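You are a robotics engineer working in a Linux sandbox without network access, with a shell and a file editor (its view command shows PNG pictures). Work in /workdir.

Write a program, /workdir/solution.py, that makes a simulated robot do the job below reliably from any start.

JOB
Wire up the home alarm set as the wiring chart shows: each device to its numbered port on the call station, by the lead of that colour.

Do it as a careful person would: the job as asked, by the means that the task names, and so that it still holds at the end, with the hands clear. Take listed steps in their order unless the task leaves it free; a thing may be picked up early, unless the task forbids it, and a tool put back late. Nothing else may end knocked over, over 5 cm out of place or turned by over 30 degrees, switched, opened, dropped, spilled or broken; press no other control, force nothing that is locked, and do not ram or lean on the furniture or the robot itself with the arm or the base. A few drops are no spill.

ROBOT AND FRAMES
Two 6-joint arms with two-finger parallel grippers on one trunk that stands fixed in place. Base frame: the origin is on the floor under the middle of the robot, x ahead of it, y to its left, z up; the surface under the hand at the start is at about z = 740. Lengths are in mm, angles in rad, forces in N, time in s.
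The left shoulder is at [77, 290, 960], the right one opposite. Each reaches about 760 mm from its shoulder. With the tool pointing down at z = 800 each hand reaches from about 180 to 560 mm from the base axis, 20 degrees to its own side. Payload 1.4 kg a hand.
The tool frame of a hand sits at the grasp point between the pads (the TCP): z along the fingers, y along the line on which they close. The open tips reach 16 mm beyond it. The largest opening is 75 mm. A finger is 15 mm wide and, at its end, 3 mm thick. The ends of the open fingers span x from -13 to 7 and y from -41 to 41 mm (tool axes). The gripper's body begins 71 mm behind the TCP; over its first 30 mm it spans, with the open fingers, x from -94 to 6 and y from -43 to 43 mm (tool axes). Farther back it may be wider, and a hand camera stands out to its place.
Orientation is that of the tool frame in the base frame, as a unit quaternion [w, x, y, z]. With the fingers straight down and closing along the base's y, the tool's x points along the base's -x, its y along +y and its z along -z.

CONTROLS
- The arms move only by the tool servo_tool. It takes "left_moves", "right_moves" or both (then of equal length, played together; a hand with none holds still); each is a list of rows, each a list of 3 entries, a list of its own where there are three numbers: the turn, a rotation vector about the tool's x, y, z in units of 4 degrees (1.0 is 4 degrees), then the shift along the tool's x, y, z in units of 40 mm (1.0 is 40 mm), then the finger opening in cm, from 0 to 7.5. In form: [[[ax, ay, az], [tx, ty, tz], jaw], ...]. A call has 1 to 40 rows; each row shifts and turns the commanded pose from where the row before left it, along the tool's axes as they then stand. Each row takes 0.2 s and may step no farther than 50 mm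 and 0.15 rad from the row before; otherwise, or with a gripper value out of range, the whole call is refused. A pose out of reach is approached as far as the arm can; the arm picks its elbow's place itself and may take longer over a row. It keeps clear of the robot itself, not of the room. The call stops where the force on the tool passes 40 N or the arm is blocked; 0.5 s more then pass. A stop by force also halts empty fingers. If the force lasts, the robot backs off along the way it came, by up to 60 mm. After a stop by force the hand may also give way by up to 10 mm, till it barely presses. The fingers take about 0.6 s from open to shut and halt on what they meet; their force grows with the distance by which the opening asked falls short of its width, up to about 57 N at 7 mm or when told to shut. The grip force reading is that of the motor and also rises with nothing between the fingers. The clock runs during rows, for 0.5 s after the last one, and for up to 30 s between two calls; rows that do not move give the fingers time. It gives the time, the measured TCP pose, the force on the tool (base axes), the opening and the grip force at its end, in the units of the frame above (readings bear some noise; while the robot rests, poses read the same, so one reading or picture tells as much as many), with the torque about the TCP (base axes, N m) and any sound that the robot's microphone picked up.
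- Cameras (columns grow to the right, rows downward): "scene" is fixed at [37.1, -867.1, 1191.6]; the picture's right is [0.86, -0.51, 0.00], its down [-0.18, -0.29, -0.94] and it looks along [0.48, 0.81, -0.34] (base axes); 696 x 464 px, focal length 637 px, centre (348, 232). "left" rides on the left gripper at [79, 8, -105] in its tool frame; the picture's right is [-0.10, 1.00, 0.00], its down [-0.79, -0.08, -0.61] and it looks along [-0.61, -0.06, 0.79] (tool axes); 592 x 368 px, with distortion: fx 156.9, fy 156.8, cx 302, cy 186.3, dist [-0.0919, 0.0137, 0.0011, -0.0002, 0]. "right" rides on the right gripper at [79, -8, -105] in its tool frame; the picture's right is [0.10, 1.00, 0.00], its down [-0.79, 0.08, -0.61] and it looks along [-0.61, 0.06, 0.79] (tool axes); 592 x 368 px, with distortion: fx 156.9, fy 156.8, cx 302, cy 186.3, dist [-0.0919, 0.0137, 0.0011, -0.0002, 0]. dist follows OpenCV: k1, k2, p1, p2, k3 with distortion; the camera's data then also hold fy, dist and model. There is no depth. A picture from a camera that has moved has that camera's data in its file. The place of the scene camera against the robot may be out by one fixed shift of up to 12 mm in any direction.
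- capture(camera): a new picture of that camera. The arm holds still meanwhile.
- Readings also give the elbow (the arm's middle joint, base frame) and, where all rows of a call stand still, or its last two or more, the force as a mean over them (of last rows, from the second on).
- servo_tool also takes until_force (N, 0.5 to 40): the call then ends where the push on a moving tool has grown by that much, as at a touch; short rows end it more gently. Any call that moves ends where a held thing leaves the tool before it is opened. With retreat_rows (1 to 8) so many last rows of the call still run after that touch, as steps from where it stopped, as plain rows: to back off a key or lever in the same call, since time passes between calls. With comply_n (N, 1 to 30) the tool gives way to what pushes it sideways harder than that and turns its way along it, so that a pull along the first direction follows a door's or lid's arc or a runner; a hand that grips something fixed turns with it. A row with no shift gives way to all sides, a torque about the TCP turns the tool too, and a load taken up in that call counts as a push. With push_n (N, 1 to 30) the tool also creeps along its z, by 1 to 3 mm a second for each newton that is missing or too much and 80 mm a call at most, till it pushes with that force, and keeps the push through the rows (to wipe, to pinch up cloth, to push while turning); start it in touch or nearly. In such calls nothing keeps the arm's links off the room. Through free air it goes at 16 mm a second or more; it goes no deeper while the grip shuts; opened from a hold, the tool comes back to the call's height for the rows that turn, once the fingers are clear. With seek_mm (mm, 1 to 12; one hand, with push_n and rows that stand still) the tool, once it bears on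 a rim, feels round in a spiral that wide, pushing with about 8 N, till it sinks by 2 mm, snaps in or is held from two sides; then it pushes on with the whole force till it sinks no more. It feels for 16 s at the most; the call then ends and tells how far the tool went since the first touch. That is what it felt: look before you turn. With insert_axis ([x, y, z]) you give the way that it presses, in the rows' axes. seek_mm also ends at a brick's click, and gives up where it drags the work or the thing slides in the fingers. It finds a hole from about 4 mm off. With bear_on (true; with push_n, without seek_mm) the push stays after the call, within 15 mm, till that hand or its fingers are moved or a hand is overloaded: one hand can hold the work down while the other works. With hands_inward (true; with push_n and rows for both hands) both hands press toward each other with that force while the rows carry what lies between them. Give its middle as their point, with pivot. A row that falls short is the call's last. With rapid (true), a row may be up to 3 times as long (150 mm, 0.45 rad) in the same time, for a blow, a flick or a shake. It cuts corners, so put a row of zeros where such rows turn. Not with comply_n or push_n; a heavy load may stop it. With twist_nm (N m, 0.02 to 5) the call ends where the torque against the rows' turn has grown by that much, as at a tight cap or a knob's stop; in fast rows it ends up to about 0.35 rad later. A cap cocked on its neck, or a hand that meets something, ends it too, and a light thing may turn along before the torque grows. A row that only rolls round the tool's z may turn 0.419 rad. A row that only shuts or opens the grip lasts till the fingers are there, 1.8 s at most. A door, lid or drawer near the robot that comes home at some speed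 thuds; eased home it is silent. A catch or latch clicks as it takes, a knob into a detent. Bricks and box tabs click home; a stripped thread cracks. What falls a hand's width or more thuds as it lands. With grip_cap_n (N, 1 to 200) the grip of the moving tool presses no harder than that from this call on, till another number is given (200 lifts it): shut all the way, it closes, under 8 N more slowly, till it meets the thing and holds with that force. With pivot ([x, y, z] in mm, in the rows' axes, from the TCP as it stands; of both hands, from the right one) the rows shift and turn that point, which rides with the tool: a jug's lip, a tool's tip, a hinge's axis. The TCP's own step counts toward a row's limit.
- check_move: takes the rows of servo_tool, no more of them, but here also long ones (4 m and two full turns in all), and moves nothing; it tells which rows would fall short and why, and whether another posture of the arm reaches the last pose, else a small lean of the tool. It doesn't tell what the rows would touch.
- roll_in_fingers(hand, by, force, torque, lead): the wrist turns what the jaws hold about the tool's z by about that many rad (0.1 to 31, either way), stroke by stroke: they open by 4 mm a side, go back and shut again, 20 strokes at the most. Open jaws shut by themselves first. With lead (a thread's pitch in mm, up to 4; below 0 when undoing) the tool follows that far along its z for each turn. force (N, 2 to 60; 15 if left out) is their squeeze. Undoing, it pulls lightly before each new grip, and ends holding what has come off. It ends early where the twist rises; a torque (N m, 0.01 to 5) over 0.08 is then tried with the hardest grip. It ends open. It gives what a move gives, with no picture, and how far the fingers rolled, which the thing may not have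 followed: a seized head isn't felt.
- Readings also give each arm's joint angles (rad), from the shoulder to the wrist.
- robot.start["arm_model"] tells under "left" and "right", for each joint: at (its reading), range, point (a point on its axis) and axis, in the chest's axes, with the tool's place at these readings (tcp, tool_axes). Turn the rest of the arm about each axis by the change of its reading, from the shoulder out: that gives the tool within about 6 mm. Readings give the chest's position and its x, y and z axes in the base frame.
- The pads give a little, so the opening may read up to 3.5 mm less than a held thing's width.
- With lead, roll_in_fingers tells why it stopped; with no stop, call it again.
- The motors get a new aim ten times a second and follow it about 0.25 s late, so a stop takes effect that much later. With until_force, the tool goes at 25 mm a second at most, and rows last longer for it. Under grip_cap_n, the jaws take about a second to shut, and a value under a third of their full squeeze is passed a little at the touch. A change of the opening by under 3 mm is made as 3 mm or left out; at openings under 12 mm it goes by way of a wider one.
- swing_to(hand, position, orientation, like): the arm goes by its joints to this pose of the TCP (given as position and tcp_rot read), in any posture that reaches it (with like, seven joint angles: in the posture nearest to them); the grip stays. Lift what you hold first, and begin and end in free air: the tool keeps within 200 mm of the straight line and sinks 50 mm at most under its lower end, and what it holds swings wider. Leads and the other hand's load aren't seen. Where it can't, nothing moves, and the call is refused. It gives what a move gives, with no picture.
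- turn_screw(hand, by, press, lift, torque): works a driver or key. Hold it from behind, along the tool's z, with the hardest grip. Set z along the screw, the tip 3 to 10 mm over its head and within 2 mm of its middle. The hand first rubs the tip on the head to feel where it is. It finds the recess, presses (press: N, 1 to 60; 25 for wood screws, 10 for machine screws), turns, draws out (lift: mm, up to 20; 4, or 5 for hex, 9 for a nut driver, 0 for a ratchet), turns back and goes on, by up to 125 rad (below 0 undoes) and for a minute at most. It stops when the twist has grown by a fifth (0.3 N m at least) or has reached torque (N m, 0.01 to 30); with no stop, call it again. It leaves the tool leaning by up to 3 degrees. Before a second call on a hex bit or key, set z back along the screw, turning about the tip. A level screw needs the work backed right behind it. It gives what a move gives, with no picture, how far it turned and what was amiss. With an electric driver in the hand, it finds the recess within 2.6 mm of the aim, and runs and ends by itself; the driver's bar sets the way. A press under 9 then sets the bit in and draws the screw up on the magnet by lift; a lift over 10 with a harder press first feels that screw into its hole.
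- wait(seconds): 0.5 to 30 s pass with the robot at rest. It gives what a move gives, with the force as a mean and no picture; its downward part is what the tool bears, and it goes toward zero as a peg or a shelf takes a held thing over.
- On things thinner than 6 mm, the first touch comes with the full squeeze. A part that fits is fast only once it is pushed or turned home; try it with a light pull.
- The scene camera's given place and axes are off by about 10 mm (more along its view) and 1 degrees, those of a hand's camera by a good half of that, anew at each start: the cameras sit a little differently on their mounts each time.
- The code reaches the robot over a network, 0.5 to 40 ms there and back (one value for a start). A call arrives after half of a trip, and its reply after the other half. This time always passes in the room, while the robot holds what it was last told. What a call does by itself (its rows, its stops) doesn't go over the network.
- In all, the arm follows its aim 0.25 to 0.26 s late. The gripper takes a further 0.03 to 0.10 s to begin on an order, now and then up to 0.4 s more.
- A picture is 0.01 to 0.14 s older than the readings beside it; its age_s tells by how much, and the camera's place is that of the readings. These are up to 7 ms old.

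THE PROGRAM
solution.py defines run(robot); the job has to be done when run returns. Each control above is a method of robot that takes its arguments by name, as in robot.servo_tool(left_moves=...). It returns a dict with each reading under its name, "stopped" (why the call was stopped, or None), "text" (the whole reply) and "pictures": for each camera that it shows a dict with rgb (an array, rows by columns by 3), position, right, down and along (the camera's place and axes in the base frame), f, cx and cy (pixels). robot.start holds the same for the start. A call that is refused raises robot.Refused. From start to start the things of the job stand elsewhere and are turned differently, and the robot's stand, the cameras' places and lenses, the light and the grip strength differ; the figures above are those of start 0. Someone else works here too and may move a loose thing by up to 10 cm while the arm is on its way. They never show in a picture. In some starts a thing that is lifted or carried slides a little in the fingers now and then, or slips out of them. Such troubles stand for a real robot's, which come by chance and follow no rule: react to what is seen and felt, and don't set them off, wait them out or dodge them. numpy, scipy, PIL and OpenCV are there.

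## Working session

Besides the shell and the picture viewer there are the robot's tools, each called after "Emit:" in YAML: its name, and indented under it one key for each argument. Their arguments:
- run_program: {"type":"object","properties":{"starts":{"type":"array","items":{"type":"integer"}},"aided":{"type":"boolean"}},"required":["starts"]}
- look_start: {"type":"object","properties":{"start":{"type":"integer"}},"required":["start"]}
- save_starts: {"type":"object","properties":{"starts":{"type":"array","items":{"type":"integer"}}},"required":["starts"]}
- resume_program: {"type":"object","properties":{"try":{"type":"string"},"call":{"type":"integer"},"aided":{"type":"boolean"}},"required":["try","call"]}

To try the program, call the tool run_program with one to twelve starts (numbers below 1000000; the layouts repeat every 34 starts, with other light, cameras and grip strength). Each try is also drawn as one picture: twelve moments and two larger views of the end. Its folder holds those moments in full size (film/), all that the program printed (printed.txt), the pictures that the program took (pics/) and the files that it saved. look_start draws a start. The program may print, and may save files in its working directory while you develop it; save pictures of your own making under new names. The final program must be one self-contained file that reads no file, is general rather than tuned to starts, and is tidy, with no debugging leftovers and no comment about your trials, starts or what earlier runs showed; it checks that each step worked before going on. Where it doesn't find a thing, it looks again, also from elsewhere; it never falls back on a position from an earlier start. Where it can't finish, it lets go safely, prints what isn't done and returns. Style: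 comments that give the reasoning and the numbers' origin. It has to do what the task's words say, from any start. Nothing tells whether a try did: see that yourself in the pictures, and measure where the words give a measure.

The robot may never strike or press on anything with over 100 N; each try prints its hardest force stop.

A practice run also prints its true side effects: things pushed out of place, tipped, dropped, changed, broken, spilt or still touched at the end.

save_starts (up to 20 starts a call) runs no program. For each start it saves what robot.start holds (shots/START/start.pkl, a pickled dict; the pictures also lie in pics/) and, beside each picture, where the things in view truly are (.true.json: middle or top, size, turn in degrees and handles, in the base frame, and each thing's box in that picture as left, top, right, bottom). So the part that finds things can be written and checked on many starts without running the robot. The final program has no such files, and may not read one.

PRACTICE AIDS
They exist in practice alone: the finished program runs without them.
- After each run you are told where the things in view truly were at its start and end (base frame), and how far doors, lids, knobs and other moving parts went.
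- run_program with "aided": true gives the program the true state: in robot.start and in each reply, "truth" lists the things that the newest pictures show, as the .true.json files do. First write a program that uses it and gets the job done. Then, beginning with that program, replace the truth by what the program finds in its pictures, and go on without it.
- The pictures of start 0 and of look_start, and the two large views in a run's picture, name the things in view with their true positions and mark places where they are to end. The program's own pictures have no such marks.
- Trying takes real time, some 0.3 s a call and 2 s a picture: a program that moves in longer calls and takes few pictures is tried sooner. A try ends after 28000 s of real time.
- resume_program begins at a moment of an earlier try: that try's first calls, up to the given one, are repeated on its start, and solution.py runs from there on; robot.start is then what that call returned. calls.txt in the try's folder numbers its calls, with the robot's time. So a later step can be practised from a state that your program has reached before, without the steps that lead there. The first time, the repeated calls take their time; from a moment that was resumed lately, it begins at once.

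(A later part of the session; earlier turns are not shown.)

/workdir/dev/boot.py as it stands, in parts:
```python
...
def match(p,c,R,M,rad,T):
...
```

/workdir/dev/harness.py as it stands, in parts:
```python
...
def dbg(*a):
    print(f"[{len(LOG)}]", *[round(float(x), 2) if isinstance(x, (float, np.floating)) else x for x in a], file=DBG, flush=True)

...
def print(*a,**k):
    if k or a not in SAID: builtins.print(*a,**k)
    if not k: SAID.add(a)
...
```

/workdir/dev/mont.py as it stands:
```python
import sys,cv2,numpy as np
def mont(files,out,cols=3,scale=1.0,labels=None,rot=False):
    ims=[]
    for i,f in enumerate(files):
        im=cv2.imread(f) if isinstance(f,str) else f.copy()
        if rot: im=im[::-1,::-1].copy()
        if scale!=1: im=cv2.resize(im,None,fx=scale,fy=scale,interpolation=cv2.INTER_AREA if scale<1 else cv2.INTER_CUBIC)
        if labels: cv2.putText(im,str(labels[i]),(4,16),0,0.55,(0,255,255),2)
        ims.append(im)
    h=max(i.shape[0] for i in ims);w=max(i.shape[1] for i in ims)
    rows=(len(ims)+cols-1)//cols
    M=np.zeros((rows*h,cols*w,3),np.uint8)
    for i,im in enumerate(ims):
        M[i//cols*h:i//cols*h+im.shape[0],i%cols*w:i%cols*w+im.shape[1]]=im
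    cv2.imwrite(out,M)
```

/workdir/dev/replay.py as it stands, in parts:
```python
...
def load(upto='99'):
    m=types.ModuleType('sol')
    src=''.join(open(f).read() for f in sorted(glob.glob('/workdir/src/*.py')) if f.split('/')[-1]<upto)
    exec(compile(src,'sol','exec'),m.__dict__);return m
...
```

Emit:
run_program:
  starts: [2041,2043,2044,2045,2046,2048,2050,2052,2053,2054,2055,2057]

```text
start 2041: the program ran to its end; ended at 558 s after 353 calls; force stops 0; side effects: none; picture: runs/034_start2041/film.png
truly, at the start (base frame, mm): green lead middle [632.0, 530.0, 743.0]; green plug middle [739.0, 549.0, 746.0], turned -94.0 degrees; green plug middle [735.0, 497.0, 746.0], turned -94.0 degrees; red lead middle [319.0, 417.0, 740.0]; red plug middle [426.0, 441.0, 746.0], turned -91.0 degrees; red plug middle [425.0, 389.0, 746.0], turned -91.0 degrees; yellow lead middle [365.0, -239.0, 743.0]; yellow plug middle [461.0, -187.0, 746.0], turned -75.0 degrees; yellow plug middle [474.0, -237.0, 746.0], turned -75.0 degrees; blue lead middle [512.0, -260.0, 743.0]; blue plug middle [602.0, -321.0, 746.0], turned -110.0 degrees; medicine cup middle [420.0, -440.0, 760.0], turned -90.0 degrees; air filter middle [445.0, -540.0, 754.0], turned -90.0 degrees; mist baffle middle [525.0, -430.0, 754.0], turned -90.0 degrees; nebuliser middle [495.0, -760.0, 781.0], turned -90.0 degrees
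truly, at the end (base frame, mm): green lead middle [436.0, 230.0, 767.0]; green plug middle [513.0, 122.0, 774.0], turned -90.0 degrees; green plug middle [513.0, 338.0, 774.0], turned -90.0 degrees; red lead middle [417.0, 207.0, 759.0]; red plug middle [513.0, 166.0, 774.0], turned -90.0 degrees; red plug middle [513.0, 250.0, 774.0], turned -90.0 degrees; yellow lead middle [416.0, -2.0, 759.0]; yellow plug middle [513.0, -38.0, 774.0], turned -90.0 degrees; yellow plug middle [513.0, 34.0, 774.0], turned -90.0 degrees; blue lead middle [435.0, -24.0, 766.0]; blue plug middle [513.0, -125.0, 774.0], turned -90.0 degrees; blue plug middle [513.0, 78.0, 774.0], turned -90.0 degrees; medicine cup middle [420.0, -440.0, 760.0], turned -90.0 degrees; air filter middle [445.0, -540.0, 754.0], turned -90.0 degrees; mist baffle middle [525.0, -430.0, 754.0], turned -90.0 degrees
truly, parts that move: red mailer right inner wall turns from 90 (shut) to 0 (open) degrees: 0 at the start, 0 to 0 on the way, 0 at the end
All eight plugs are home.

start 2043: the program ran to its end; ended at 505 s after 329 calls; force stops 0; side effects: none; picture: runs/034_start2043/film.png
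truly, at the start (base frame, mm): green lead middle [577.0, 469.0, 743.0]; green plug middle [684.0, 451.0, 746.0], turned -114.0 degrees; green plug middle [663.0, 403.0, 746.0], turned -114.0 degrees; red lead middle [319.0, 317.0, 743.0]; red plug middle [426.0, 295.0, 746.0], turned -116.0 degrees; red plug middle [404.0, 248.0, 746.0], turned -116.0 degrees; yellow lead middle [293.0, -188.0, 742.0]; yellow plug middle [402.0, -186.0, 746.0], turned -103.0 degrees; yellow plug middle [391.0, -236.0, 746.0], turned -103.0 degrees; blue lead middle [501.0, -300.0, 743.0]; blue plug middle [613.0, -311.0, 746.0], turned -126.0 degrees; blue plug middle [583.0, -353.0, 746.0], turned -126.0 degrees; medicine cup middle [370.0, -540.0, 760.0], turned -90.0 degrees; air filter middle [395.0, -640.0, 754.0], turned -90.0 degrees; mist baffle middle [475.0, -530.0, 754.0], turned -90.0 degrees; chestnut bar middle [495.0, 680.0, 748.0], turned -2.0 degrees
truly, at the end (base frame, mm): green lead middle [387.0, 130.0, 767.0]; green plug middle [463.0, 22.0, 774.0], turned -91.0 degrees; green plug middle [463.0, 238.0, 774.0], turned -90.0 degrees; red lead middle [367.0, 108.0, 759.0]; red plug middle [463.0, 66.0, 774.0], turned -90.0 degrees; red plug middle [463.0, 150.0, 774.0], turned -90.0 degrees; yellow lead middle [367.0, -100.0, 758.0]; yellow plug middle [463.0, -138.0, 774.0], turned -90.0 degrees; yellow plug middle [463.0, -66.0, 774.0], turned -90.0 degrees; blue lead middle [403.0, -119.0, 766.0]; blue plug middle [463.0, -22.0, 774.0], turned -90.0 degrees; blue plug middle [463.0, -225.0, 774.0], turned -91.0 degrees; medicine cup middle [370.0, -540.0, 760.0], turned -90.0 degrees; mist baffle middle [475.0, -530.0, 754.0], turned -90.0 degrees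; air filter middle [395.0, -640.0, 754.0], turned -90.0 degrees; chestnut bar middle [495.0, 680.0, 748.0], turned -2.0 degrees
All eight plugs are home.

start 2044: the program ran to its end; ended at 485 s after 323 calls; force stops 0; side effects: none; picture: runs/034_start2044/film.png
truly, at the start (base frame, mm): green lead middle [573.0, 373.0, 745.0]; green plug middle [666.0, 407.0, 746.0], turned -70.0 degrees; green plug middle [684.0, 358.0, 746.0], turned -70.0 degrees; red lead middle [513.0, 378.0, 743.0]; red plug middle [616.0, 344.0, 746.0], turned -122.0 degrees; red plug middle [589.0, 300.0, 746.0], turned -122.0 degrees; yellow lead middle [273.0, -361.0, 741.0]; yellow plug middle [375.0, -323.0, 746.0], turned -83.0 degrees; yellow plug middle [381.0, -375.0, 746.0], turned -83.0 degrees; blue lead middle [558.0, -307.0, 743.0]; blue plug middle [669.0, -324.0, 746.0], turned -126.0 degrees; blue plug middle [639.0, -366.0, 746.0], turned -126.0 degrees; chestnut bar middle [495.0, 680.0, 748.0], turned -2.0 degrees
truly, at the end (base frame, mm): green lead middle [391.0, 131.0, 767.0]; green plug middle [463.0, 22.0, 774.0], turned -90.0 degrees; green plug middle [463.0, 238.0, 774.0], turned -90.0 degrees; red lead middle [367.0, 108.0, 758.0]; red plug middle [463.0, 66.0, 774.0], turned -90.0 degrees; red plug middle [463.0, 150.0, 774.0], turned -90.0 degrees; yellow lead middle [367.0, -100.0, 758.0]; yellow plug middle [463.0, -138.0, 774.0], turned -90.0 degrees; yellow plug middle [463.0, -66.0, 774.0], turned -90.0 degrees; blue lead middle [399.0, -123.0, 767.0]; blue plug middle [463.0, -22.0, 774.0], turned -90.0 degrees; blue plug middle [463.0, -225.0, 774.0], turned -90.0 degrees; medicine cup middle [370.0,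 -540.0, 760.0], turned -90.0 degrees; mist baffle middle [475.0, -530.0, 754.0], turned -90.0 degrees; air filter middle [395.0, -640.0, 754.0], turned -90.0 degrees; chestnut bar middle [495.0, 680.0, 748.0], turned -2.0 degrees
All eight plugs are home.

start 2045: the program ran to its end; ended at 493 s after 328 calls; force stops 0; side effects: none; picture: runs/034_start2045/film.png
truly, at the start (base frame, mm): green lead middle [520.0, 483.0, 743.0]; green plug middle [626.0, 510.0, 746.0], turned -89.0 degrees; green plug middle [626.0, 458.0, 746.0], turned -89.0 degrees; red lead middle [307.0, 366.0, 738.0]; red plug middle [415.0, 361.0, 746.0], turned -106.0 degrees; red plug middle [401.0, 311.0, 746.0], turned -106.0 degrees; yellow lead middle [383.0, -176.0, 743.0]; yellow plug middle [489.0, -201.0, 746.0], turned -117.0 degrees; yellow plug middle [465.0, -247.0, 746.0], turned -117.0 degrees; blue lead middle [667.0, -216.0, 743.0]; blue plug middle [775.0, -227.0, 746.0], turned -110.0 degrees; blue plug middle [758.0, -276.0, 746.0], turned -110.0 degrees; medicine cup middle [420.0, -440.0, 760.0], turned -90.0 degrees; air filter middle [445.0, -540.0, 754.0], turned -90.0 degrees; mist baffle middle [525.0, -430.0, 754.0], turned -90.0 degrees; nebuliser middle [495.0, -760.0, 781.0], turned -90.0 degrees
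truly, at the end (base frame, mm): green lead middle [436.0, 230.0, 766.0]; green plug middle [513.0, 122.0, 774.0], turned -90.0 degrees; green plug middle [513.0, 338.0, 774.0], turned -90.0 degrees; red lead middle [418.0, 208.0, 758.0]; red plug middle [513.0, 166.0, 774.0], turned -91.0 degrees; red plug middle [513.0, 250.0, 774.0], turned -90.0 degrees; yellow lead middle [416.0, -2.0, 758.0]; yellow plug middle [513.0, -38.0, 774.0], turned -90.0 degrees; yellow plug middle [513.0, 34.0, 774.0], turned -90.0 degrees; blue lead middle [435.0, -23.0, 766.0]; blue plug middle [513.0, -125.0, 774.0], turned -90.0 degrees; blue plug middle [513.0, 78.0, 774.0], turned -89.0 degrees; medicine cup middle [420.0, -440.0, 760.0], turned -90.0 degrees; air filter middle [445.0, -540.0, 754.0], turned -90.0 degrees; mist baffle middle [525.0, -430.0, 754.0], turned -90.0 degrees
All eight plugs are home.

start 2046: the program ran to its end; ended at 447 s after 293 calls; force stops 0; side effects: none; picture: runs/034_start2046/film.png
truly, at the start (base frame, mm): green lead middle [478.0, 435.0, 743.0]; green plug middle [585.0, 455.0, 746.0], turned -94.0 degrees; green plug middle [582.0, 403.0, 746.0], turned -94.0 degrees; red lead middle [299.0, 335.0, 742.0]; red plug middle [408.0, 346.0, 746.0], turned -98.0 degrees; red plug middle [401.0, 295.0, 746.0], turned -98.0 degrees; yellow lead middle [254.0, -273.0, 738.0]; yellow plug middle [360.0, -249.0, 746.0], turned -91.0 degrees; yellow plug middle [359.0, -301.0, 746.0], turned -91.0 degrees; blue lead middle [516.0, -317.0, 743.0]; blue plug middle [624.0, -340.0, 746.0], turned -120.0 degrees; blue plug middle [598.0, -385.0, 746.0], turned -120.0 degrees; chestnut bar middle [495.0, 680.0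, 748.0], turned -2.0 degrees
truly, at the end (base frame, mm): green lead middle [386.0, 130.0, 766.0]; green plug middle [463.0, 22.0, 774.0], turned -90.0 degrees; green plug middle [463.0, 238.0, 774.0], turned -90.0 degrees; red lead middle [367.0, 109.0, 758.0]; red plug middle [463.0, 66.0, 774.0], turned -91.0 degrees; red plug middle [463.0, 150.0, 774.0], turned -90.0 degrees; yellow lead middle [366.0, -101.0, 758.0]; yellow plug middle [463.0, -138.0, 774.0], turned -90.0 degrees; yellow plug middle [463.0, -66.0, 774.0], turned -89.0 degrees; blue lead middle [386.0, -123.0, 765.0]; blue plug middle [463.0, -225.0, 774.0], turned -90.0 degrees; blue plug middle [463.0, -22.0, 774.0], turned -89.0 degrees; medicine cup middle [370.0, -540.0, 760.0], turned -90.0 degrees; mist baffle middle [475.0, -530.0, 754.0], turned -90.0 degrees; air filter middle [395.0, -640.0, 754.0], turned -90.0 degrees; chestnut bar middle [495.0, 680.0, 748.0], turned -2.0 degrees
All eight plugs are home.

start 2048: the program ran to its end; ended at 571 s after 382 calls; force stops 0; side effects: none; picture: runs/034_start2048/film.png
truly, at the start (base frame, mm): green lead middle [599.0, 405.0, 747.0]; green plug middle [666.0, 488.0, 746.0], turned -52.0 degrees; green plug middle [698.0, 447.0, 746.0], turned -52.0 degrees; red lead middle [457.0, 420.0, 743.0]; red plug middle [566.0, 422.0, 746.0], turned -103.0 degrees; red plug middle [555.0, 371.0, 746.0], turned -103.0 degrees; yellow lead middle [518.0, -281.0, 743.0]; yellow plug middle [624.0, -259.0, 746.0], turned -92.0 degrees; yellow plug middle [623.0, -311.0, 746.0], turned -92.0 degrees; blue lead middle [526.0, -392.0, 743.0]; blue plug middle [631.0, -363.0, 746.0], turned -89.0 degrees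; blue plug middle [632.0, -415.0, 746.0], turned -89.0 degrees; medicine cup middle [370.0, -490.0, 760.0], turned -90.0 degrees; air filter middle [395.0, -590.0, 754.0], turned -90.0 degrees; mist baffle middle [475.0, -480.0, 754.0], turned -90.0 degrees; chestnut bar middle [495.0, 730.0, 748.0], turned -2.0 degrees
truly, at the end (base frame, mm): green lead middle [383.0, 182.0, 771.0]; green plug middle [463.0, 72.0, 774.0], turned -91.0 degrees; green plug middle [463.0, 288.0, 774.0], turned -90.0 degrees; red lead middle [371.0, 167.0, 759.0]; red plug middle [463.0, 116.0, 774.0], turned -91.0 degrees; red plug middle [463.0, 200.0, 774.0], turned -90.0 degrees; yellow lead middle [366.0, -49.0, 760.0]; yellow plug middle [463.0, -88.0, 774.0], turned -90.0 degrees; yellow plug middle [463.0, -16.0, 774.0], turned -90.0 degrees; blue lead middle [387.0, -73.0, 766.0]; blue plug middle [463.0, -175.0, 774.0], turned -90.0 degrees; blue plug middle [463.0, 28.0, 774.0], turned -90.0 degrees; medicine cup middle [370.0, -490.0, 760.0], turned -90.0 degrees; mist baffle middle [475.0, -480.0, 754.0], turned -90.0 degrees; air filter middle [395.0, -590.0, 754.0], turned -90.0 degrees
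All eight plugs are home.

start 2050: the program ran to its end; ended at 667 s after 423 calls; force stops 0; side effects: none; picture: runs/034_start2050/film.png
truly, at the start (base frame, mm): green lead middle [493.0, 485.0, 743.0]; green plug middle [598.0, 455.0, 746.0], turned -120.0 degrees; green plug middle [572.0, 410.0, 746.0], turned -120.0 degrees; red lead middle [369.0, 388.0, 743.0]; red plug middle [477.0, 403.0, 746.0], turned -96.0 degrees; red plug middle [472.0, 351.0, 746.0], turned -96.0 degrees; yellow lead middle [468.0, -312.0, 743.0]; yellow plug middle [577.0, -300.0, 746.0], turned -69.0 degrees; blue lead middle [602.0, -297.0, 743.0]; blue plug middle [674.0, -217.0, 746.0], turned -90.0 degrees; medicine cup middle [370.0, -490.0, 760.0], turned -90.0 degrees; air filter middle [395.0, -590.0, 754.0], turned -90.0 degrees; mist baffle middle [475.0, -480.0, 754.0], turned -90.0 degrees
truly, at the end (base frame, mm): green lead middle [388.0, 180.0, 766.0]; green plug middle [463.0, 72.0, 774.0], turned -90.0 degrees; green plug middle [463.0, 288.0, 774.0], turned -90.0 degrees; red lead middle [381.0, 127.0, 758.0]; red plug middle [463.0, 200.0, 774.0], turned -89.0 degrees; red plug middle [463.0, 116.0, 774.0], turned -91.0 degrees; yellow lead middle [367.0, -50.0, 759.0]; yellow plug middle [463.0, -88.0, 774.0], turned -90.0 degrees; yellow plug middle [463.0, -16.0, 774.0], turned -90.0 degrees; blue lead middle [375.0, -74.0, 761.0]; blue plug middle [463.0, 28.0, 774.0], turned -90.0 degrees; blue plug middle [463.0, -175.0, 774.0], turned -90.0 degrees; medicine cup middle [370.0, -490.0, 760.0], turned -90.0 degrees; mist baffle middle [475.0, -480.0, 754.0], turned -90.0 degrees; air filter middle [395.0, -590.0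, 754.0], turned -90.0 degrees
truly, parts that move: red mailer right inner wall turns from 90 (shut) to 0 (open) degrees: 0 at the start, 0 to 0 on the way, 0 at the end
All eight plugs are home.

start 2052: the program ran to its end; ended at 441 s after 294 calls; force stops 0; side effects: none; picture: runs/034_start2052/film.png
truly, at the start (base frame, mm): green lead middle [460.0, 355.0, 743.0]; green plug middle [562.0, 391.0, 746.0], turned -84.0 degrees; green plug middle [567.0, 340.0, 746.0], turned -84.0 degrees; red lead middle [322.0, 321.0, 743.0]; red plug middle [426.0, 290.0, 746.0], turned -121.0 degrees; red plug middle [400.0, 246.0, 746.0], turned -121.0 degrees; yellow lead middle [315.0, -297.0, 743.0]; yellow plug middle [418.0, -260.0, 746.0], turned -84.0 degrees; yellow plug middle [423.0, -311.0, 746.0], turned -84.0 degrees; blue lead middle [611.0, -321.0, 743.0]; blue plug middle [719.0, -314.0, 746.0], turned -100.0 degrees; blue plug middle [710.0, -365.0, 746.0], turned -100.0 degrees
truly, at the end (base frame, mm): green lead middle [386.0, 130.0, 766.0]; green plug middle [463.0, 22.0, 774.0], turned -91.0 degrees; green plug middle [463.0, 238.0, 774.0], turned -90.0 degrees; red lead middle [367.0, 109.0, 759.0]; red plug middle [463.0, 66.0, 774.0], turned -90.0 degrees; red plug middle [463.0, 150.0, 774.0], turned -90.0 degrees; yellow lead middle [366.0, -101.0, 759.0]; yellow plug middle [463.0, -138.0, 774.0], turned -90.0 degrees; yellow plug middle [463.0, -66.0, 774.0], turned -90.0 degrees; blue lead middle [387.0, -123.0, 765.0]; blue plug middle [463.0, -225.0, 774.0], turned -90.0 degrees; blue plug middle [463.0, -22.0, 774.0], turned -90.0 degrees; medicine cup middle [370.0, -540.0, 760.0], turned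 -90.0 degrees; mist baffle middle [475.0, -530.0, 754.0], turned -90.0 degrees; air filter middle [395.0, -640.0, 754.0], turned -90.0 degrees; chestnut bar middle [495.0, 680.0, 748.0], turned -2.0 degrees
All eight plugs are home.

start 2053: the program ran to its end; ended at 437 s after 285 calls; force stops 0; side effects: none; picture: runs/034_start2053/film.png
truly, at the start (base frame, mm): green lead middle [597.0, 399.0, 743.0]; green plug middle [694.0, 449.0, 746.0], turned -76.0 degrees; green plug middle [706.0, 398.0, 746.0], turned -76.0 degrees; red lead middle [360.0, 330.0, 743.0]; red plug middle [431.0, 413.0, 746.0], turned -54.0 degrees; red plug middle [461.0, 371.0, 746.0], turned -54.0 degrees; yellow lead middle [360.0, -291.0, 743.0]; yellow plug middle [466.0, -268.0, 746.0], turned -91.0 degrees; yellow plug middle [465.0, -319.0, 746.0], turned -91.0 degrees; blue lead middle [439.0, -357.0, 743.0]; blue plug middle [547.0, -342.0, 746.0], turned -96.0 degrees; blue plug middle [541.0, -394.0, 746.0], turned -96.0 degrees; medicine cup middle [420.0, -490.0, 760.0], turned -90.0 degrees; air filter middle [445.0, -590.0, 754.0], turned -90.0 degrees; mist baffle middle [525.0, -480.0, 754.0], turned -90.0 degrees
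truly, at the end (base frame, mm): green lead middle [436.0, 180.0, 766.0]; green plug middle [513.0, 72.0, 774.0], turned -90.0 degrees; green plug middle [513.0, 288.0, 774.0], turned -90.0 degrees; red lead middle [417.0, 158.0, 758.0]; red plug middle [513.0, 116.0, 774.0], turned -90.0 degrees; red plug middle [513.0, 200.0, 774.0], turned -90.0 degrees; yellow lead middle [416.0, -52.0, 758.0]; yellow plug middle [513.0, -88.0, 774.0], turned -90.0 degrees; yellow plug middle [513.0, -16.0, 774.0], turned -90.0 degrees; blue lead middle [433.0, -74.0, 766.0]; blue plug middle [513.0, -175.0, 774.0], turned -90.0 degrees; blue plug middle [513.0, 28.0, 774.0], turned -89.0 degrees; medicine cup middle [420.0, -490.0, 760.0], turned -90.0 degrees; mist baffle middle [525.0, -480.0, 754.0], turned -90.0 degrees; air filter middle [445.0, -590.0, 754.0], turned -90.0 degrees
All eight plugs are home.

start 2054: the program ran to its end; ended at 456 s after 308 calls; force stops 1, the hardest at 40 N; side effects: none; picture: runs/034_start2054/film.png
truly, at the start (base frame, mm): green lead middle [498.0, 411.0, 743.0]; green plug middle [606.0, 396.0, 746.0], turned -112.0 degrees; red lead middle [293.0, 192.0, 742.0]; red plug middle [378.0, 260.0, 746.0], turned -65.0 degrees; red plug middle [400.0, 213.0, 746.0], turned -65.0 degrees; yellow lead middle [313.0, -326.0, 743.0]; yellow plug middle [399.0, -260.0, 746.0], turned -66.0 degrees; yellow plug middle [420.0, -307.0, 746.0], turned -66.0 degrees; blue lead middle [599.0, -353.0, 743.0]; blue plug middle [699.0, -310.0, 746.0], turned -81.0 degrees; blue plug middle [707.0, -362.0, 746.0], turned -81.0 degrees; chestnut bar middle [495.0, 680.0, 748.0], turned -2.0 degrees
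truly, at the end (base frame, mm): green lead middle [387.0, 130.0, 766.0]; green plug middle [463.0, 22.0, 774.0], turned -90.0 degrees; green plug middle [463.0, 238.0, 774.0], turned -90.0 degrees; red lead middle [368.0, 107.0, 759.0]; red plug middle [463.0, 66.0, 774.0], turned -90.0 degrees; red plug middle [463.0, 150.0, 774.0], turned -90.0 degrees; yellow lead middle [366.0, -101.0, 759.0]; yellow plug middle [463.0, -138.0, 774.0], turned -90.0 degrees; yellow plug middle [463.0, -66.0, 774.0], turned -90.0 degrees; blue lead middle [386.0, -124.0, 765.0]; blue plug middle [463.0, -225.0, 774.0], turned -90.0 degrees; blue plug middle [463.0, -22.0, 774.0], turned -90.0 degrees; medicine cup middle [370.0, -540.0, 760.0], turned -90.0 degrees; mist baffle middle [475.0, -530.0, 754.0], turned -90.0 degrees; air filter middle [395.0, -640.0, 754.0], turned -90.0 degrees; chestnut bar middle [495.0, 680.0, 748.0], turned -2.0 degrees
All eight plugs are home.

start 2055: the program ran to its end; ended at 507 s after 327 calls; force stops 0; side effects: none; picture: runs/034_start2055/film.png
truly, at the start (base frame, mm): green lead middle [545.0, 365.0, 743.0]; green plug middle [650.0, 336.0, 746.0], turned -119.0 degrees; green plug middle [625.0, 291.0, 746.0], turned -119.0 degrees; red lead middle [319.0, 304.0, 743.0]; red plug middle [428.0, 309.0, 746.0], turned -101.0 degrees; red plug middle [418.0, 259.0, 746.0], turned -101.0 degrees; yellow lead middle [291.0, -245.0, 742.0]; yellow plug middle [400.0, -250.0, 746.0], turned -106.0 degrees; yellow plug middle [386.0, -300.0, 746.0], turned -106.0 degrees; blue lead middle [593.0, -294.0, 743.0]; blue plug middle [706.0, -288.0, 746.0], turned -119.0 degrees; blue plug middle [681.0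, -334.0, 746.0], turned -119.0 degrees
truly, at the end (base frame, mm): green lead middle [388.0, 130.0, 766.0]; green plug middle [463.0, 22.0, 774.0], turned -90.0 degrees; green plug middle [463.0, 238.0, 774.0], turned -89.0 degrees; red lead middle [367.0, 108.0, 759.0]; red plug middle [463.0, 66.0, 774.0], turned -90.0 degrees; red plug middle [463.0, 150.0, 774.0], turned -90.0 degrees; yellow lead middle [366.0, -97.0, 759.0]; yellow plug middle [463.0, -138.0, 774.0], turned -90.0 degrees; yellow plug middle [463.0, -66.0, 774.0], turned -90.0 degrees; blue lead middle [390.0, -121.0, 764.0]; blue plug middle [463.0, -225.0, 774.0], turned -91.0 degrees; blue plug middle [463.0, -22.0, 774.0], turned -90.0 degrees; medicine cup middle [370.0, -540.0, 760.0], turned -90.0 degrees; mist baffle middle [475.0, -530.0, 754.0], turned -90.0 degrees; air filter middle [395.0, -640.0, 754.0], turned -90.0 degrees; chestnut bar middle [495.0, 680.0, 748.0], turned -2.0 degrees
All eight plugs are home.

start 2057: the program ran to its end; ended at 490 s after 324 calls; force stops 0; side effects: none; picture: runs/034_start2057/film.png
truly, at the start (base frame, mm): green lead middle [529.0, 367.0, 743.0]; green plug middle [633.0, 399.0, 746.0], turned -87.0 degrees; green plug middle [636.0, 347.0, 746.0], turned -87.0 degrees; red lead middle [378.0, 398.0, 743.0]; red plug middle [479.0, 356.0, 746.0], turned -127.0 degrees; red plug middle [445.0, 313.0, 746.0], turned -127.0 degrees; yellow lead middle [321.0, -297.0, 743.0]; yellow plug middle [430.0, -300.0, 746.0], turned -105.0 degrees; yellow plug middle [416.0, -350.0, 746.0], turned -105.0 degrees; blue lead middle [588.0, -390.0, 743.0]; blue plug middle [697.0, -384.0, 746.0], turned -101.0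 degrees; blue plug middle [687.0, -435.0, 746.0], turned -101.0 degrees; chestnut bar middle [495.0, 680.0, 748.0], turned -2.0 degrees
truly, at the end (base frame, mm): green lead middle [386.0, 130.0, 766.0]; green plug middle [463.0, 22.0, 774.0], turned -90.0 degrees; green plug middle [463.0, 238.0, 774.0], turned -90.0 degrees; red lead middle [367.0, 108.0, 758.0]; red plug middle [463.0, 66.0, 774.0], turned -90.0 degrees; red plug middle [463.0, 150.0, 774.0], turned -90.0 degrees; yellow lead middle [366.0, -101.0, 759.0]; yellow plug middle [463.0, -138.0, 774.0], turned -90.0 degrees; yellow plug middle [463.0, -66.0, 774.0], turned -90.0 degrees; blue lead middle [386.0, -123.0, 766.0]; blue plug middle [463.0, -225.0, 774.0], turned -90.0 degrees; blue plug middle [463.0, -22.0, 774.0], turned -89.0 degrees; medicine cup middle [370.0, -540.0, 760.0], turned -90.0 degrees; mist baffle middle [475.0, -530.0, 754.0], turned -90.0 degrees; air filter middle [395.0, -640.0, 754.0], turned -90.0 degrees; chestnut bar middle [495.0, 680.0, 748.0], turned -2.0 degrees
All eight plugs are home.
```

```bash
cd /workdir && python dev/sum.py 34; grep -h "stopped\|force" runs/034_start2054/dbg.txt | cut -c1-250
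```

```text
2041: 32:no 34:no 40:gap4.9/0.98 45:no 47:no S S 95:tow g 111:handy 0 21 134:no S S S 214:tow y S 260:tow b S S (353 calls)
2043: S S 75:tow g 109:no 111:no 122:stop(blocked) S S S S 226:tow b 240:handy 1 30 S 268:tow b S 320:gap3.6/0.95 324:gap3.2/1.0 (329 calls)
2044: 11:tow r 25:handy 0 21 S S 85:tow g S S S S 222:tow b 236:handy 1 21 S 264:tow b S (323 calls)
2045: S S 69:tow g S S S S 207:tow b 223:tow b 239:tow b S S (328 calls)
2046: S S 69:tow g S S S S 206:tow b S S (293 calls)
2048: 13:tow r 29:tow r S S 105:tow g 141:no 143:no 149:gap4.9/0.81 154:stop(blocked) 154:no 156:stop(blocked) 156:no S S 211:tow y S S 283:tow b S 349:MISS S 366:gap3.1/0.92 (382 calls)
2050: 13:handy 1 30 34:no 36:no 42:gap4.9/0.91 S S 84:tow g 100:handy 0 21 121:no 123:no 129:gap6.7/0.91 S 166:no 168:no 174:gap4.2/0.79 S 197:tow y S S 271:tow b 285:handy 1 30 S 323:tow b 337:tow b 373:MISS 386:no 388:no 394:gap8.6/1.0 S (423 calls)
2052: S S 69:tow g S S S S 204:tow b S S (294 calls)
2053: S S 71:tow g S S S S S S (285 calls)
2054: S S 71:tow g S 137:MISS S 167:stop(force) S S 220:tow b S S (308 calls)
2055: S S 69:tow g 107:no 109:no 115:gap6.1/0.83 S S S S 224:tow b 238:tow b S S (327 calls)
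2057: S 43:tow r 77:MISS S 95:tow g S S S S 236:tow b 249:handy 0 21 S S (324 calls)
ctl mean [-0.5 -0.  -0.3] sd [1.1 1.  0.9] max [3.2 4.3 2.9]
down mean [-0.1  0.   3.1] sd [1.2 1.1 1. ] bad 6 of 136
[167]   ! servo_tool stopped in row 5 (right hand): the force on the tool passed its limit at 40 N (the readings are from after the stop); the commanded pose is now the measured one | stops so far: 1, the hardest at 40 N
```

View /workdir/runs/034_start2050/film.png

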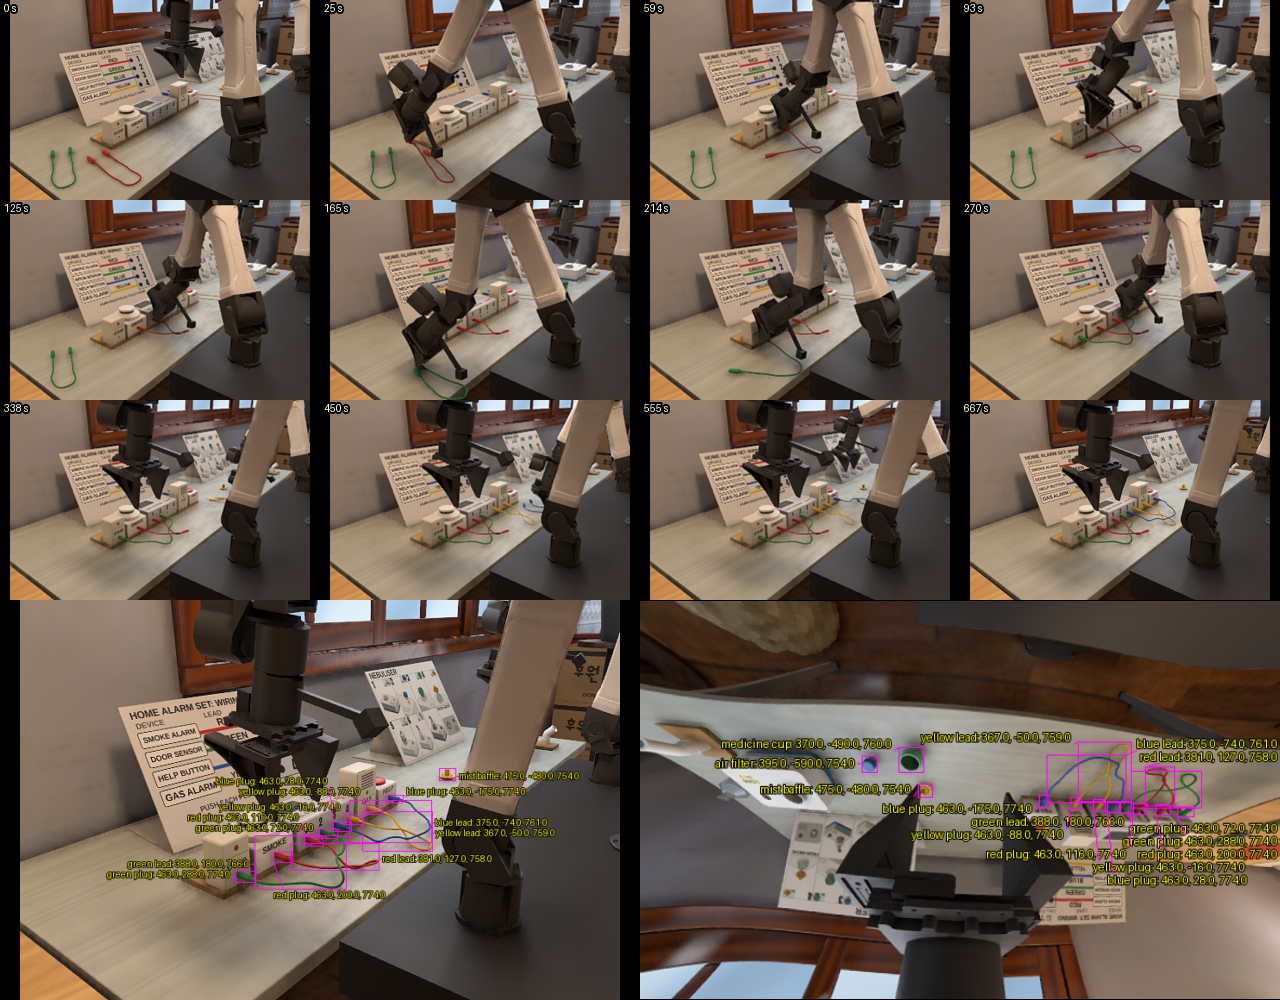

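```bash
cd /workdir && awk -F'[][]' '$2>=158 && $2<=176' runs/034_start2054/dbg.txt | cut -c1-220; cat dev/r.py; python dev/r.py 34:2054 right 163 164 165 166 167 168 169; python dev/m.py 2 f 34:2054 162 166 169
```

```text
[160] board right [484.8  -1.3 739.2] -0.96 [ 3.8 -1.1 -3. ]
[162] survey yellow 1 [(array([ -77., -261.]), 23, 0.91, 47), (array([ -56., -310.]), 21, 0.81, 47)]
[162] handy 0 30.0
[164] hover 10 [(array([0.2, 0.9]), 0, 0.98)]
[167]   ! servo_tool stopped in row 5 (right hand): the force on the tool passed its limit at 40 N (the readings are from after the stop); the commanded pose is now the measured one | stops so far: 1, the hardest at 40 N
[167] down [-1.8 -0.2  3.6] [-0.7 -0.9  4.3]
[170] held [ 13.8   0.  -11.6] 0.2 10.2
[174] tip  ctl [-1.2 -2.  -2.1]
[175] tip [-14.1  -0.3   1.3] 10.2 11
[176] tip  ctl [0.4 1.1 0.5]
import sys,pickle;import numpy as np
n,s=map(int,sys.argv[1].split(':'));side=sys.argv[2];D=pickle.load(open('/workdir/runs/%03d_start%d/log.pkl'%(n,s),'rb'))
for a in sys.argv[3:]:
  lo,hi=(list(map(int,a.split('-')))*2)[:2]
  for k in range(lo,hi+1):
    e=D['log'][k-1];r=e.get('r',{})
    if side+'_position' in r and e['name']!='capture':
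        q=r[side+'_joint angles'];print(k,e['name'][:5],len(e['kw'].get(side+'_moves',[])),np.round(r[side+'_position']).astype(int),np.round(r[side+'_force']).astype(int),np.round(q[:2]+q[3:],2),'w',r[side+'_grip_width'],'STOP' if r['stopped'] else '','REACH' if 'reach' in r['text'] else '')
163 servo 11 [ 384 -265  853] [4 1 0] [ 0.   -0.04  2.56 -0.09  1.28 -0.35] w 29.9  
165 servo 10 [ 384 -266  760] [1 1 2] [-0.    0.38  2.67 -0.62  1.27 -0.34] w 29.9  
167 servo 5 [ 386 -266  751] [-1 -1  4] [-0.01  0.44  2.66 -0.67  1.26 -0.35] w 29.9 STOP 
168 servo 2 [ 386 -266  751] [-2  0  1] [-0.01  0.44  2.66 -0.67  1.26 -0.35] w 29.9  
169 servo 4 [ 386 -266  751] [0 0 0] [-0.01  0.44  2.66 -0.67  1.26 -0.35] w 10.2  
```

View /workdir/view/m.png

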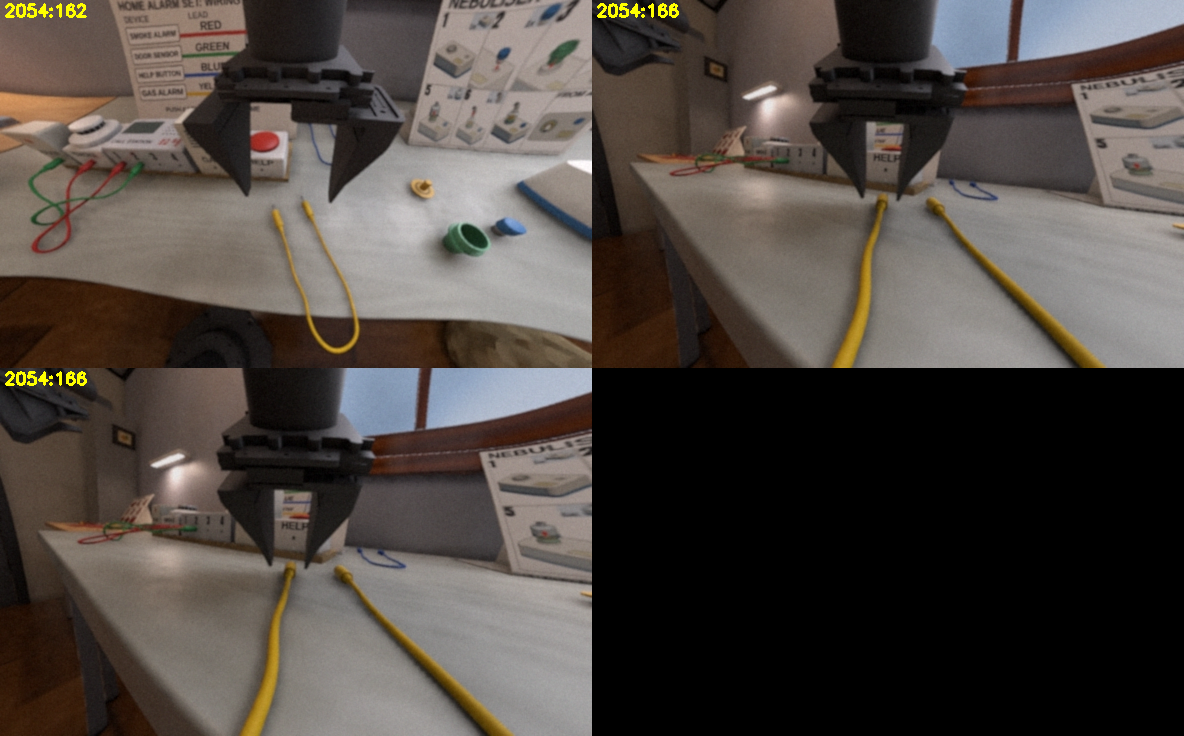

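```bash
cd /workdir && python - <<'E'
import glob,re,pickle,numpy as np
np.set_printoptions(suppress=True,precision=1,linewidth=200)
R=[]
for d in sorted(glob.glob('runs/029*')+glob.glob('runs/03[0-4]*')):
    try:D=pickle.load(open(d+'/log.pkl','rb'))
    except: continue
    for l in open(d+'/dbg.txt'):
        m=re.match(r'\[(\d+)\] down \[(.*?)\] \[(.*?)\]',l)
        if m:
            e=D['log'][int(m.group(1))-1]
            if e['name']!='servo_tool':continue
            side=list(e['kw'])[0].split('_')[0];q=e['r'][side+'_joint angles']
            R.append([q[3],*map(float,m.group(2).split()),*map(float,m.group(3).split()),bool(e['r']['stopped']),e['r'][side+'_position'][0]])
R=np.array(R)
for lo,hi in ((0,1.2),(1.2,1.6),(1.6,2),(2,2.2),(2.2,2.4),(2.4,2.55),(2.55,2.65),(2.65,3.2)):
    r=R[(R[:,0]>=lo)&(R[:,0]<hi)];F=np.linalg.norm(r[:,4:7],axis=1)
    print(lo,hi,len(r),'dz',np.percentile(r[:,3],[5,50,95]),'Fz',np.percentile(r[:,6],[5,50,95,100]),'|F|',np.percentile(F,[50,95,100]),'stops',r[:,7].sum())
E
```

```text
0 1.2 52 dz [1.1 4.5 6.6] Fz [2.2 5.2 7.1 7.3] |F| [ 6.7 11.2 12.9] stops 0.0
1.2 1.6 39 dz [1.1 3.3 4.2] Fz [2.5 4.7 6.2 6.8] |F| [ 5.9  8.8 11.1] stops 0.0
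1.6 2 57 dz [1.6 3.4 5.2] Fz [3.7 5.6 7.3 9.1] |F| [5.9 7.9 9.1] stops 0.0
2 2.2 42 dz [2.  3.1 7.4] Fz [ 3.9  6.4  8.8 10.7] |F| [ 7.   9.2 11.1] stops 0.0
2.2 2.4 83 dz [2.1 2.9 4.9] Fz [ 4.   6.6  9.3 10. ] |F| [ 7.3 10.4 12.9] stops 0.0
2.4 2.55 152 dz [2.  2.8 3.7] Fz [ 4.8  7.7 10.9 14. ] |F| [ 8.8 13.1 16.6] stops 0.0
2.55 2.65 114 dz [1.7 2.6 3.5] Fz [ 4.7  8.4 12.7 15.8] |F| [ 9.7 14.6 18.9] stops 0.0
2.65 3.2 53 dz [1.9 2.9 3.6] Fz [ 5.6 10.3 15.7 16.4] |F| [12.3 18.6 19.4] stops 1.0
```

```bash
cd /workdir && awk -F'[][]' '$2>=150 && $2<=225' runs/032_start87/dbg.txt | cut -c1-170 | grep -v "tip"; echo; awk -F'[][]' '$2>=140 && $2<=260' runs/032_start78/dbg.txt | cut -c1-170| grep -v "tip"; python dev/m.py 2 f 32:87 163 165 32:78 148 150
```

```text
[152] TROUBLE DROP port 2 2.0
[152] TROUBLE dropped on purpose
[157] gap port 2 [-6.4  2.9 -2.5] -0.0 10
[159] gap port 2 [-3. -0.  0.] -0.0 12
[163] survey green 2 [(array([-50.,  16.]), -79, 0.65, 47)]
[163] tow green 0 29 10 0 1 0 1 [-105.5  119.2   18. ] [-163.1  351.6   23. ]
[165] cord 0.08 [-11.9   1.3   0. ]
[165] TROUBLE the green cord is no longer where it was seen
[172] survey green 2 [(array([-50.,  16.]), -80, 0.7, 47)]
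[172] tow green 0 29 10 0 1 0 1 [-104.3  118.    18. ] [-154.3  363.3   23. ]
[174] cord 0.03 [10.6 -1.3  0. ]
[174] TROUBLE the green cord is no longer where it was seen
[183] survey green 3 [(array([-50.,  14.]), -81, 0.71, 47)]
[183] tow green 0 29 10 0 1 0 1 [-104.8  117.1   18. ] [-147.2  371.5   23. ]
[185] cord 0.01 [ 3.3 -0.5  0. ]
[185] TROUBLE the green cord is no longer where it was seen
[194] survey green 3 [(array([-51.,  15.]), -82, 0.67, 47)]
[194] tow green 0 29 10 0 1 0 1 [-105.4  118.4   18. ] [-164.1  350.2   23. ]
[196] cord 0.02 [-8.2  0.8  0. ]
[196] TROUBLE the green cord is no longer where it was seen
[207] survey green 4 [(array([-51.,  15.]), -80, 0.72, 47)]
[207] tow green 0 7 -10 -25 1 0 1 [-54.4  34.9  18. ] [-88.5 418.2  23. ]
[209] cord 1.01 [ 0.1 -0.   0. ]
[212] down [-1.  -0.8  4.8] [-2.4  0.   4.9]
[213] cord width 10.8

[144] gap port 2 [-2.8 -0.   0. ] -0.0 10
[146] gap port 2 [-2.9  0.  -0. ] -0.0 12
[148] survey green 1 [(array([-53.,  33.]), -42, 0.77, 47)]
[148] tow green 0 21 10 0 1 0 0 [-120.8   91.1   18. ] [-142.   417.4   23. ]
[150] cord 0.01 [-0.9 -0.8  0. ]
[150] TROUBLE the green cord is no longer where it was seen
[159] survey green 3 [(array([-56.,  35.]), -44, 0.86, 37)]
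[159] tow green 0 21 10 0 1 0 0 [-100.6  111.1   18. ] [-146.5  413.7   23. ]
[161] cord 0.0 [-0. -0.  0.]
[161] TROUBLE the green cord is no longer where it was seen
[168] survey green 2 [(array([-57.,  34.]), -40, 0.9, 34)]
[168] tow green 0 21 10 0 1 0 0 [-119.8   97.6   18. ] [-146.   414.1   23. ]
[170] cord 0.01 [2.4 1.9 0. ]
[170] TROUBLE the green cord is no longer where it was seen
[179] survey green 3 [(array([-58.,  35.]), -42, 0.9, 37)]
[179] tow green 0 21 10 0 1 0 0 [-103.4  110.1   18. ] [-120.2  432.6   23. ]
[181] cord 0.0 [-0. -0.  0.]
[181] TROUBLE the green cord is no longer where it was seen
[190] survey green 3 [(array([-58.,  36.]), -41, 0.87, 37)]
[190] tow green 0 21 10 0 1 0 0 [-103.4  110.5   18. ] [-144.   415.7   23. ]
[192] cord 0.0 [-0. -0.  0.]
[192] TROUBLE the green cord is no longer where it was seen
[203] survey green 4 [(array([-59.,  36.]), -41, 0.82, 47)]
[203] tow green 0 19 25 0 1 0 0 [-126.8   76.1   18. ] [-145.7  403.6   23. ]
[205] cord 0.01 [0.3 0.3 0. ]
[205] TROUBLE the green cord is no longer where it was seen
[217] board right [449.7  50.7 739.8] -0.27 [ 1.9 -1.  -0.9]
[219] survey yellow 1 [(array([  80., -301.]), 20, 0.92, 47), (array([  97., -350.]), 21, 0.85, 47)]
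[219] tow yellow 1 25 10 0 1 50 0 [  -4.1 -391.8   18. ] [-164.4 -409.6   23. ]
[221] cord 0.95 [ 0. -0.  0.]
[224] down [ 0.8 -2.1  2.3] [ 2.1 -0.2  6.7]
[226] cord width 2.6
[233] survey yellow 1 [(array([ -40., -326.]), 11, 0.96, 47), (array([ -53., -382.]), 17, 0.86, 47)]
[233] handy 0 30.0
[235] hover 12 [(array([ 0.1, -0.3]), 0, 1.0)]
[238] down [-0.2  0.3  1.7] [-2.5 -0.4  7.7]
[241] held [ 12.9   0.  -11.1] -0.2 10.3
[250] AIMED gas [-4.1  0.3  1.9]
[252] pushed 9 9 [ 8.8 -0.3  0.2] [-4.4 -1.9 -0.1] False
[253] caught [ 8.8 -0.3  0.2] [-0.3 -0.7  0.6]
[254]   ! servo_tool None | heard: snap
[254] pushed 26 26 [13.8  1.7  1.5] [-2.9 -2.4 -0.7] True
[259] gap gas [-0.5  0.1  0.1] 1.0 7
```

View /workdir/view/m.png

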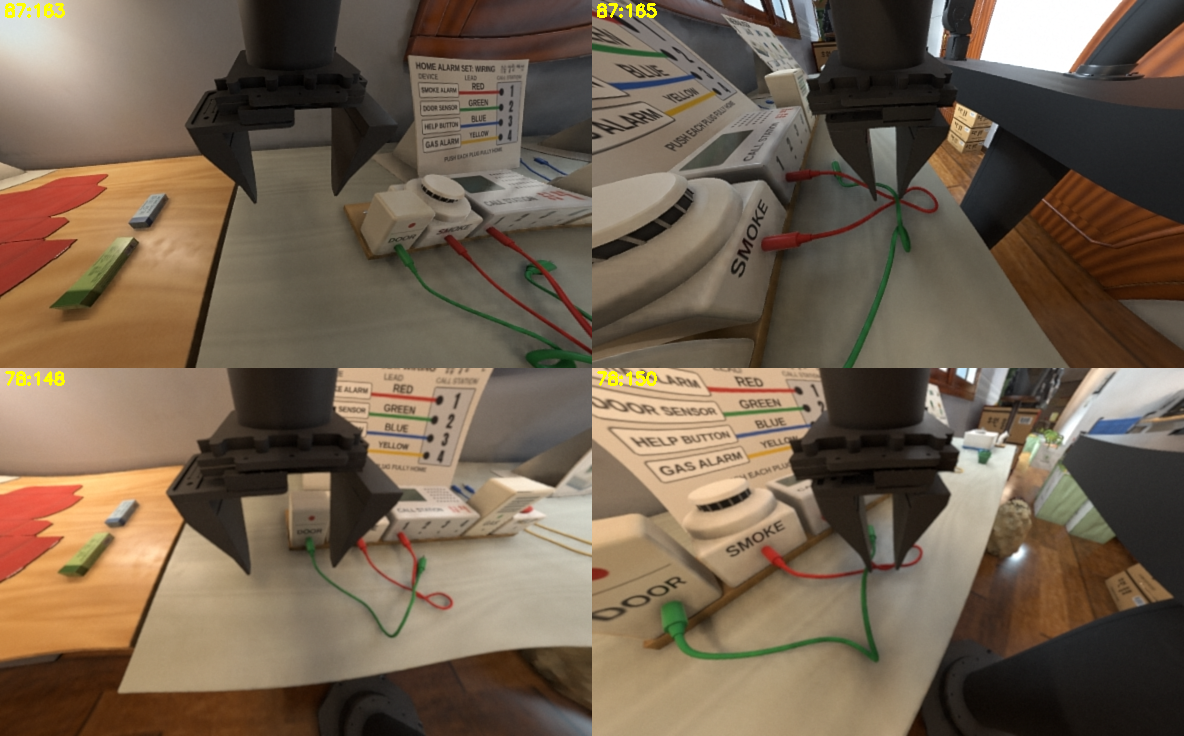

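```bash
cd /workdir && grep -h -A8 "DROP port [23]" runs/03[02]*/dbg.txt | grep -v "gap\|purpose" | grep "DROP\|survey\|tow\|handy" | cut -c1-150 | head -70; for f in runs/03[02]*; do grep -H "DROP port [23]" $f/dbg.txt; done
```

```text
[462] TROUBLE DROP port 3 1.0
[475] survey blue 3 [(array([-69., -58.]), 57, 0.94, 47)]
[475] tow blue 0 13 25 25 1 0 1 [ -91.7 -102.7   18. ] [-117.8 -429.8   23. ]
[486] survey blue 3 [(array([-70., -56.]), 59, 0.86, 47)]
[352] TROUBLE DROP port 3 0.4
[361] survey blue 1 [(array([ -50., -299.]), -28, 0.95, 47)]
[361] tow blue 0 9 10 0 1 0 0 [ -75.8 -284.5   18. ] [ -97.5 -424.1   23. ]
[325] TROUBLE DROP port 3 2.0
[334] survey blue 1 [(array([-52., -28.]), 35, 0.95, 47)]
[334] tow blue 0 25 10 0 1 0 0 [-135.2  -98.8   18. ] [-130.2 -394.1   23. ]
[343] survey blue 2 [(array([-52., -28.]), 36, 0.97, 47)]
[139] TROUBLE DROP port 2 2.0
[148] survey green 1 [(array([-53.,  33.]), -42, 0.77, 47)]
[148] tow green 0 21 10 0 1 0 0 [-120.8   91.1   18. ] [-142.   417.4   23. ]
[159] survey green 3 [(array([-56.,  35.]), -44, 0.86, 37)]
[397] TROUBLE DROP port 3 2.0
[408] survey blue 2 [(array([-51., -14.]), 77, 0.89, 47), (array([-108., -144.]), -96, 0.62, 41)]
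[408] tow blue 0 27 10 25 1 0 0 [-108.1 -110.3   18. ] [-164.5 -349.1   23. ]
[417] survey blue 2 [(array([-51., -15.]), 77, 0.88, 47)]
[143] TROUBLE DROP port 2 2.0
[152] survey green 1 [(array([-47.,  31.]), -45, 0.75, 47)]
[152] tow green 0 37 10 0 1 0 0 [-150.2  147.4   18. ] [-101.7  372.7   23. ]
[393] TROUBLE DROP port 3 0.4
[402] survey blue 1 [(array([ -38., -269.]), -10, 1.0, 47)]
[402] tow blue 0 17 10 -25 1 0 0 [-106.8 -256.9   18. ] [-129.5 -431.1   23. ]
[152] TROUBLE DROP port 2 2.0
[163] survey green 2 [(array([-50.,  16.]), -79, 0.65, 47)]
[163] tow green 0 29 10 0 1 0 1 [-105.5  119.2   18. ] [-163.1  351.6   23. ]
[172] survey green 2 [(array([-50.,  16.]), -80, 0.7, 47)]
[165] TROUBLE DROP port 2 2.0
[176] survey green 2 [(array([-48.,  45.]), -30, 0.68, 47)]
[176] tow green 0 19 25 0 1 0 0 [-120.9   75.    18. ] [-144.5  424.9   23. ]
[185] survey green 2 [(array([-47.,  45.]), -29, 0.69, 47)]
[373] TROUBLE DROP port 3 1.0
[386] survey blue 3 [(array([-76., -63.]), 46, 0.71, 47)]
[386] tow blue 0 23 10 25 1 0 0 [-118.  -150.3   18. ] [-118.9 -411.2   23. ]
runs/030_start64/dbg.txt:[462] TROUBLE DROP port 3 1.0
runs/030_start65/dbg.txt:[352] TROUBLE DROP port 3 0.4
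runs/032_start70/dbg.txt:[325] TROUBLE DROP port 3 2.0
runs/032_start78/dbg.txt:[139] TROUBLE DROP port 2 2.0
runs/032_start78/dbg.txt:[397] TROUBLE DROP port 3 2.0
runs/032_start86/dbg.txt:[143] TROUBLE DROP port 2 2.0
runs/032_start86/dbg.txt:[393] TROUBLE DROP port 3 0.4
runs/032_start87/dbg.txt:[152] TROUBLE DROP port 2 2.0
runs/032_start89/dbg.txt:[165] TROUBLE DROP port 2 2.0
runs/032_start91/dbg.txt:[373] TROUBLE DROP port 3 1.0
```

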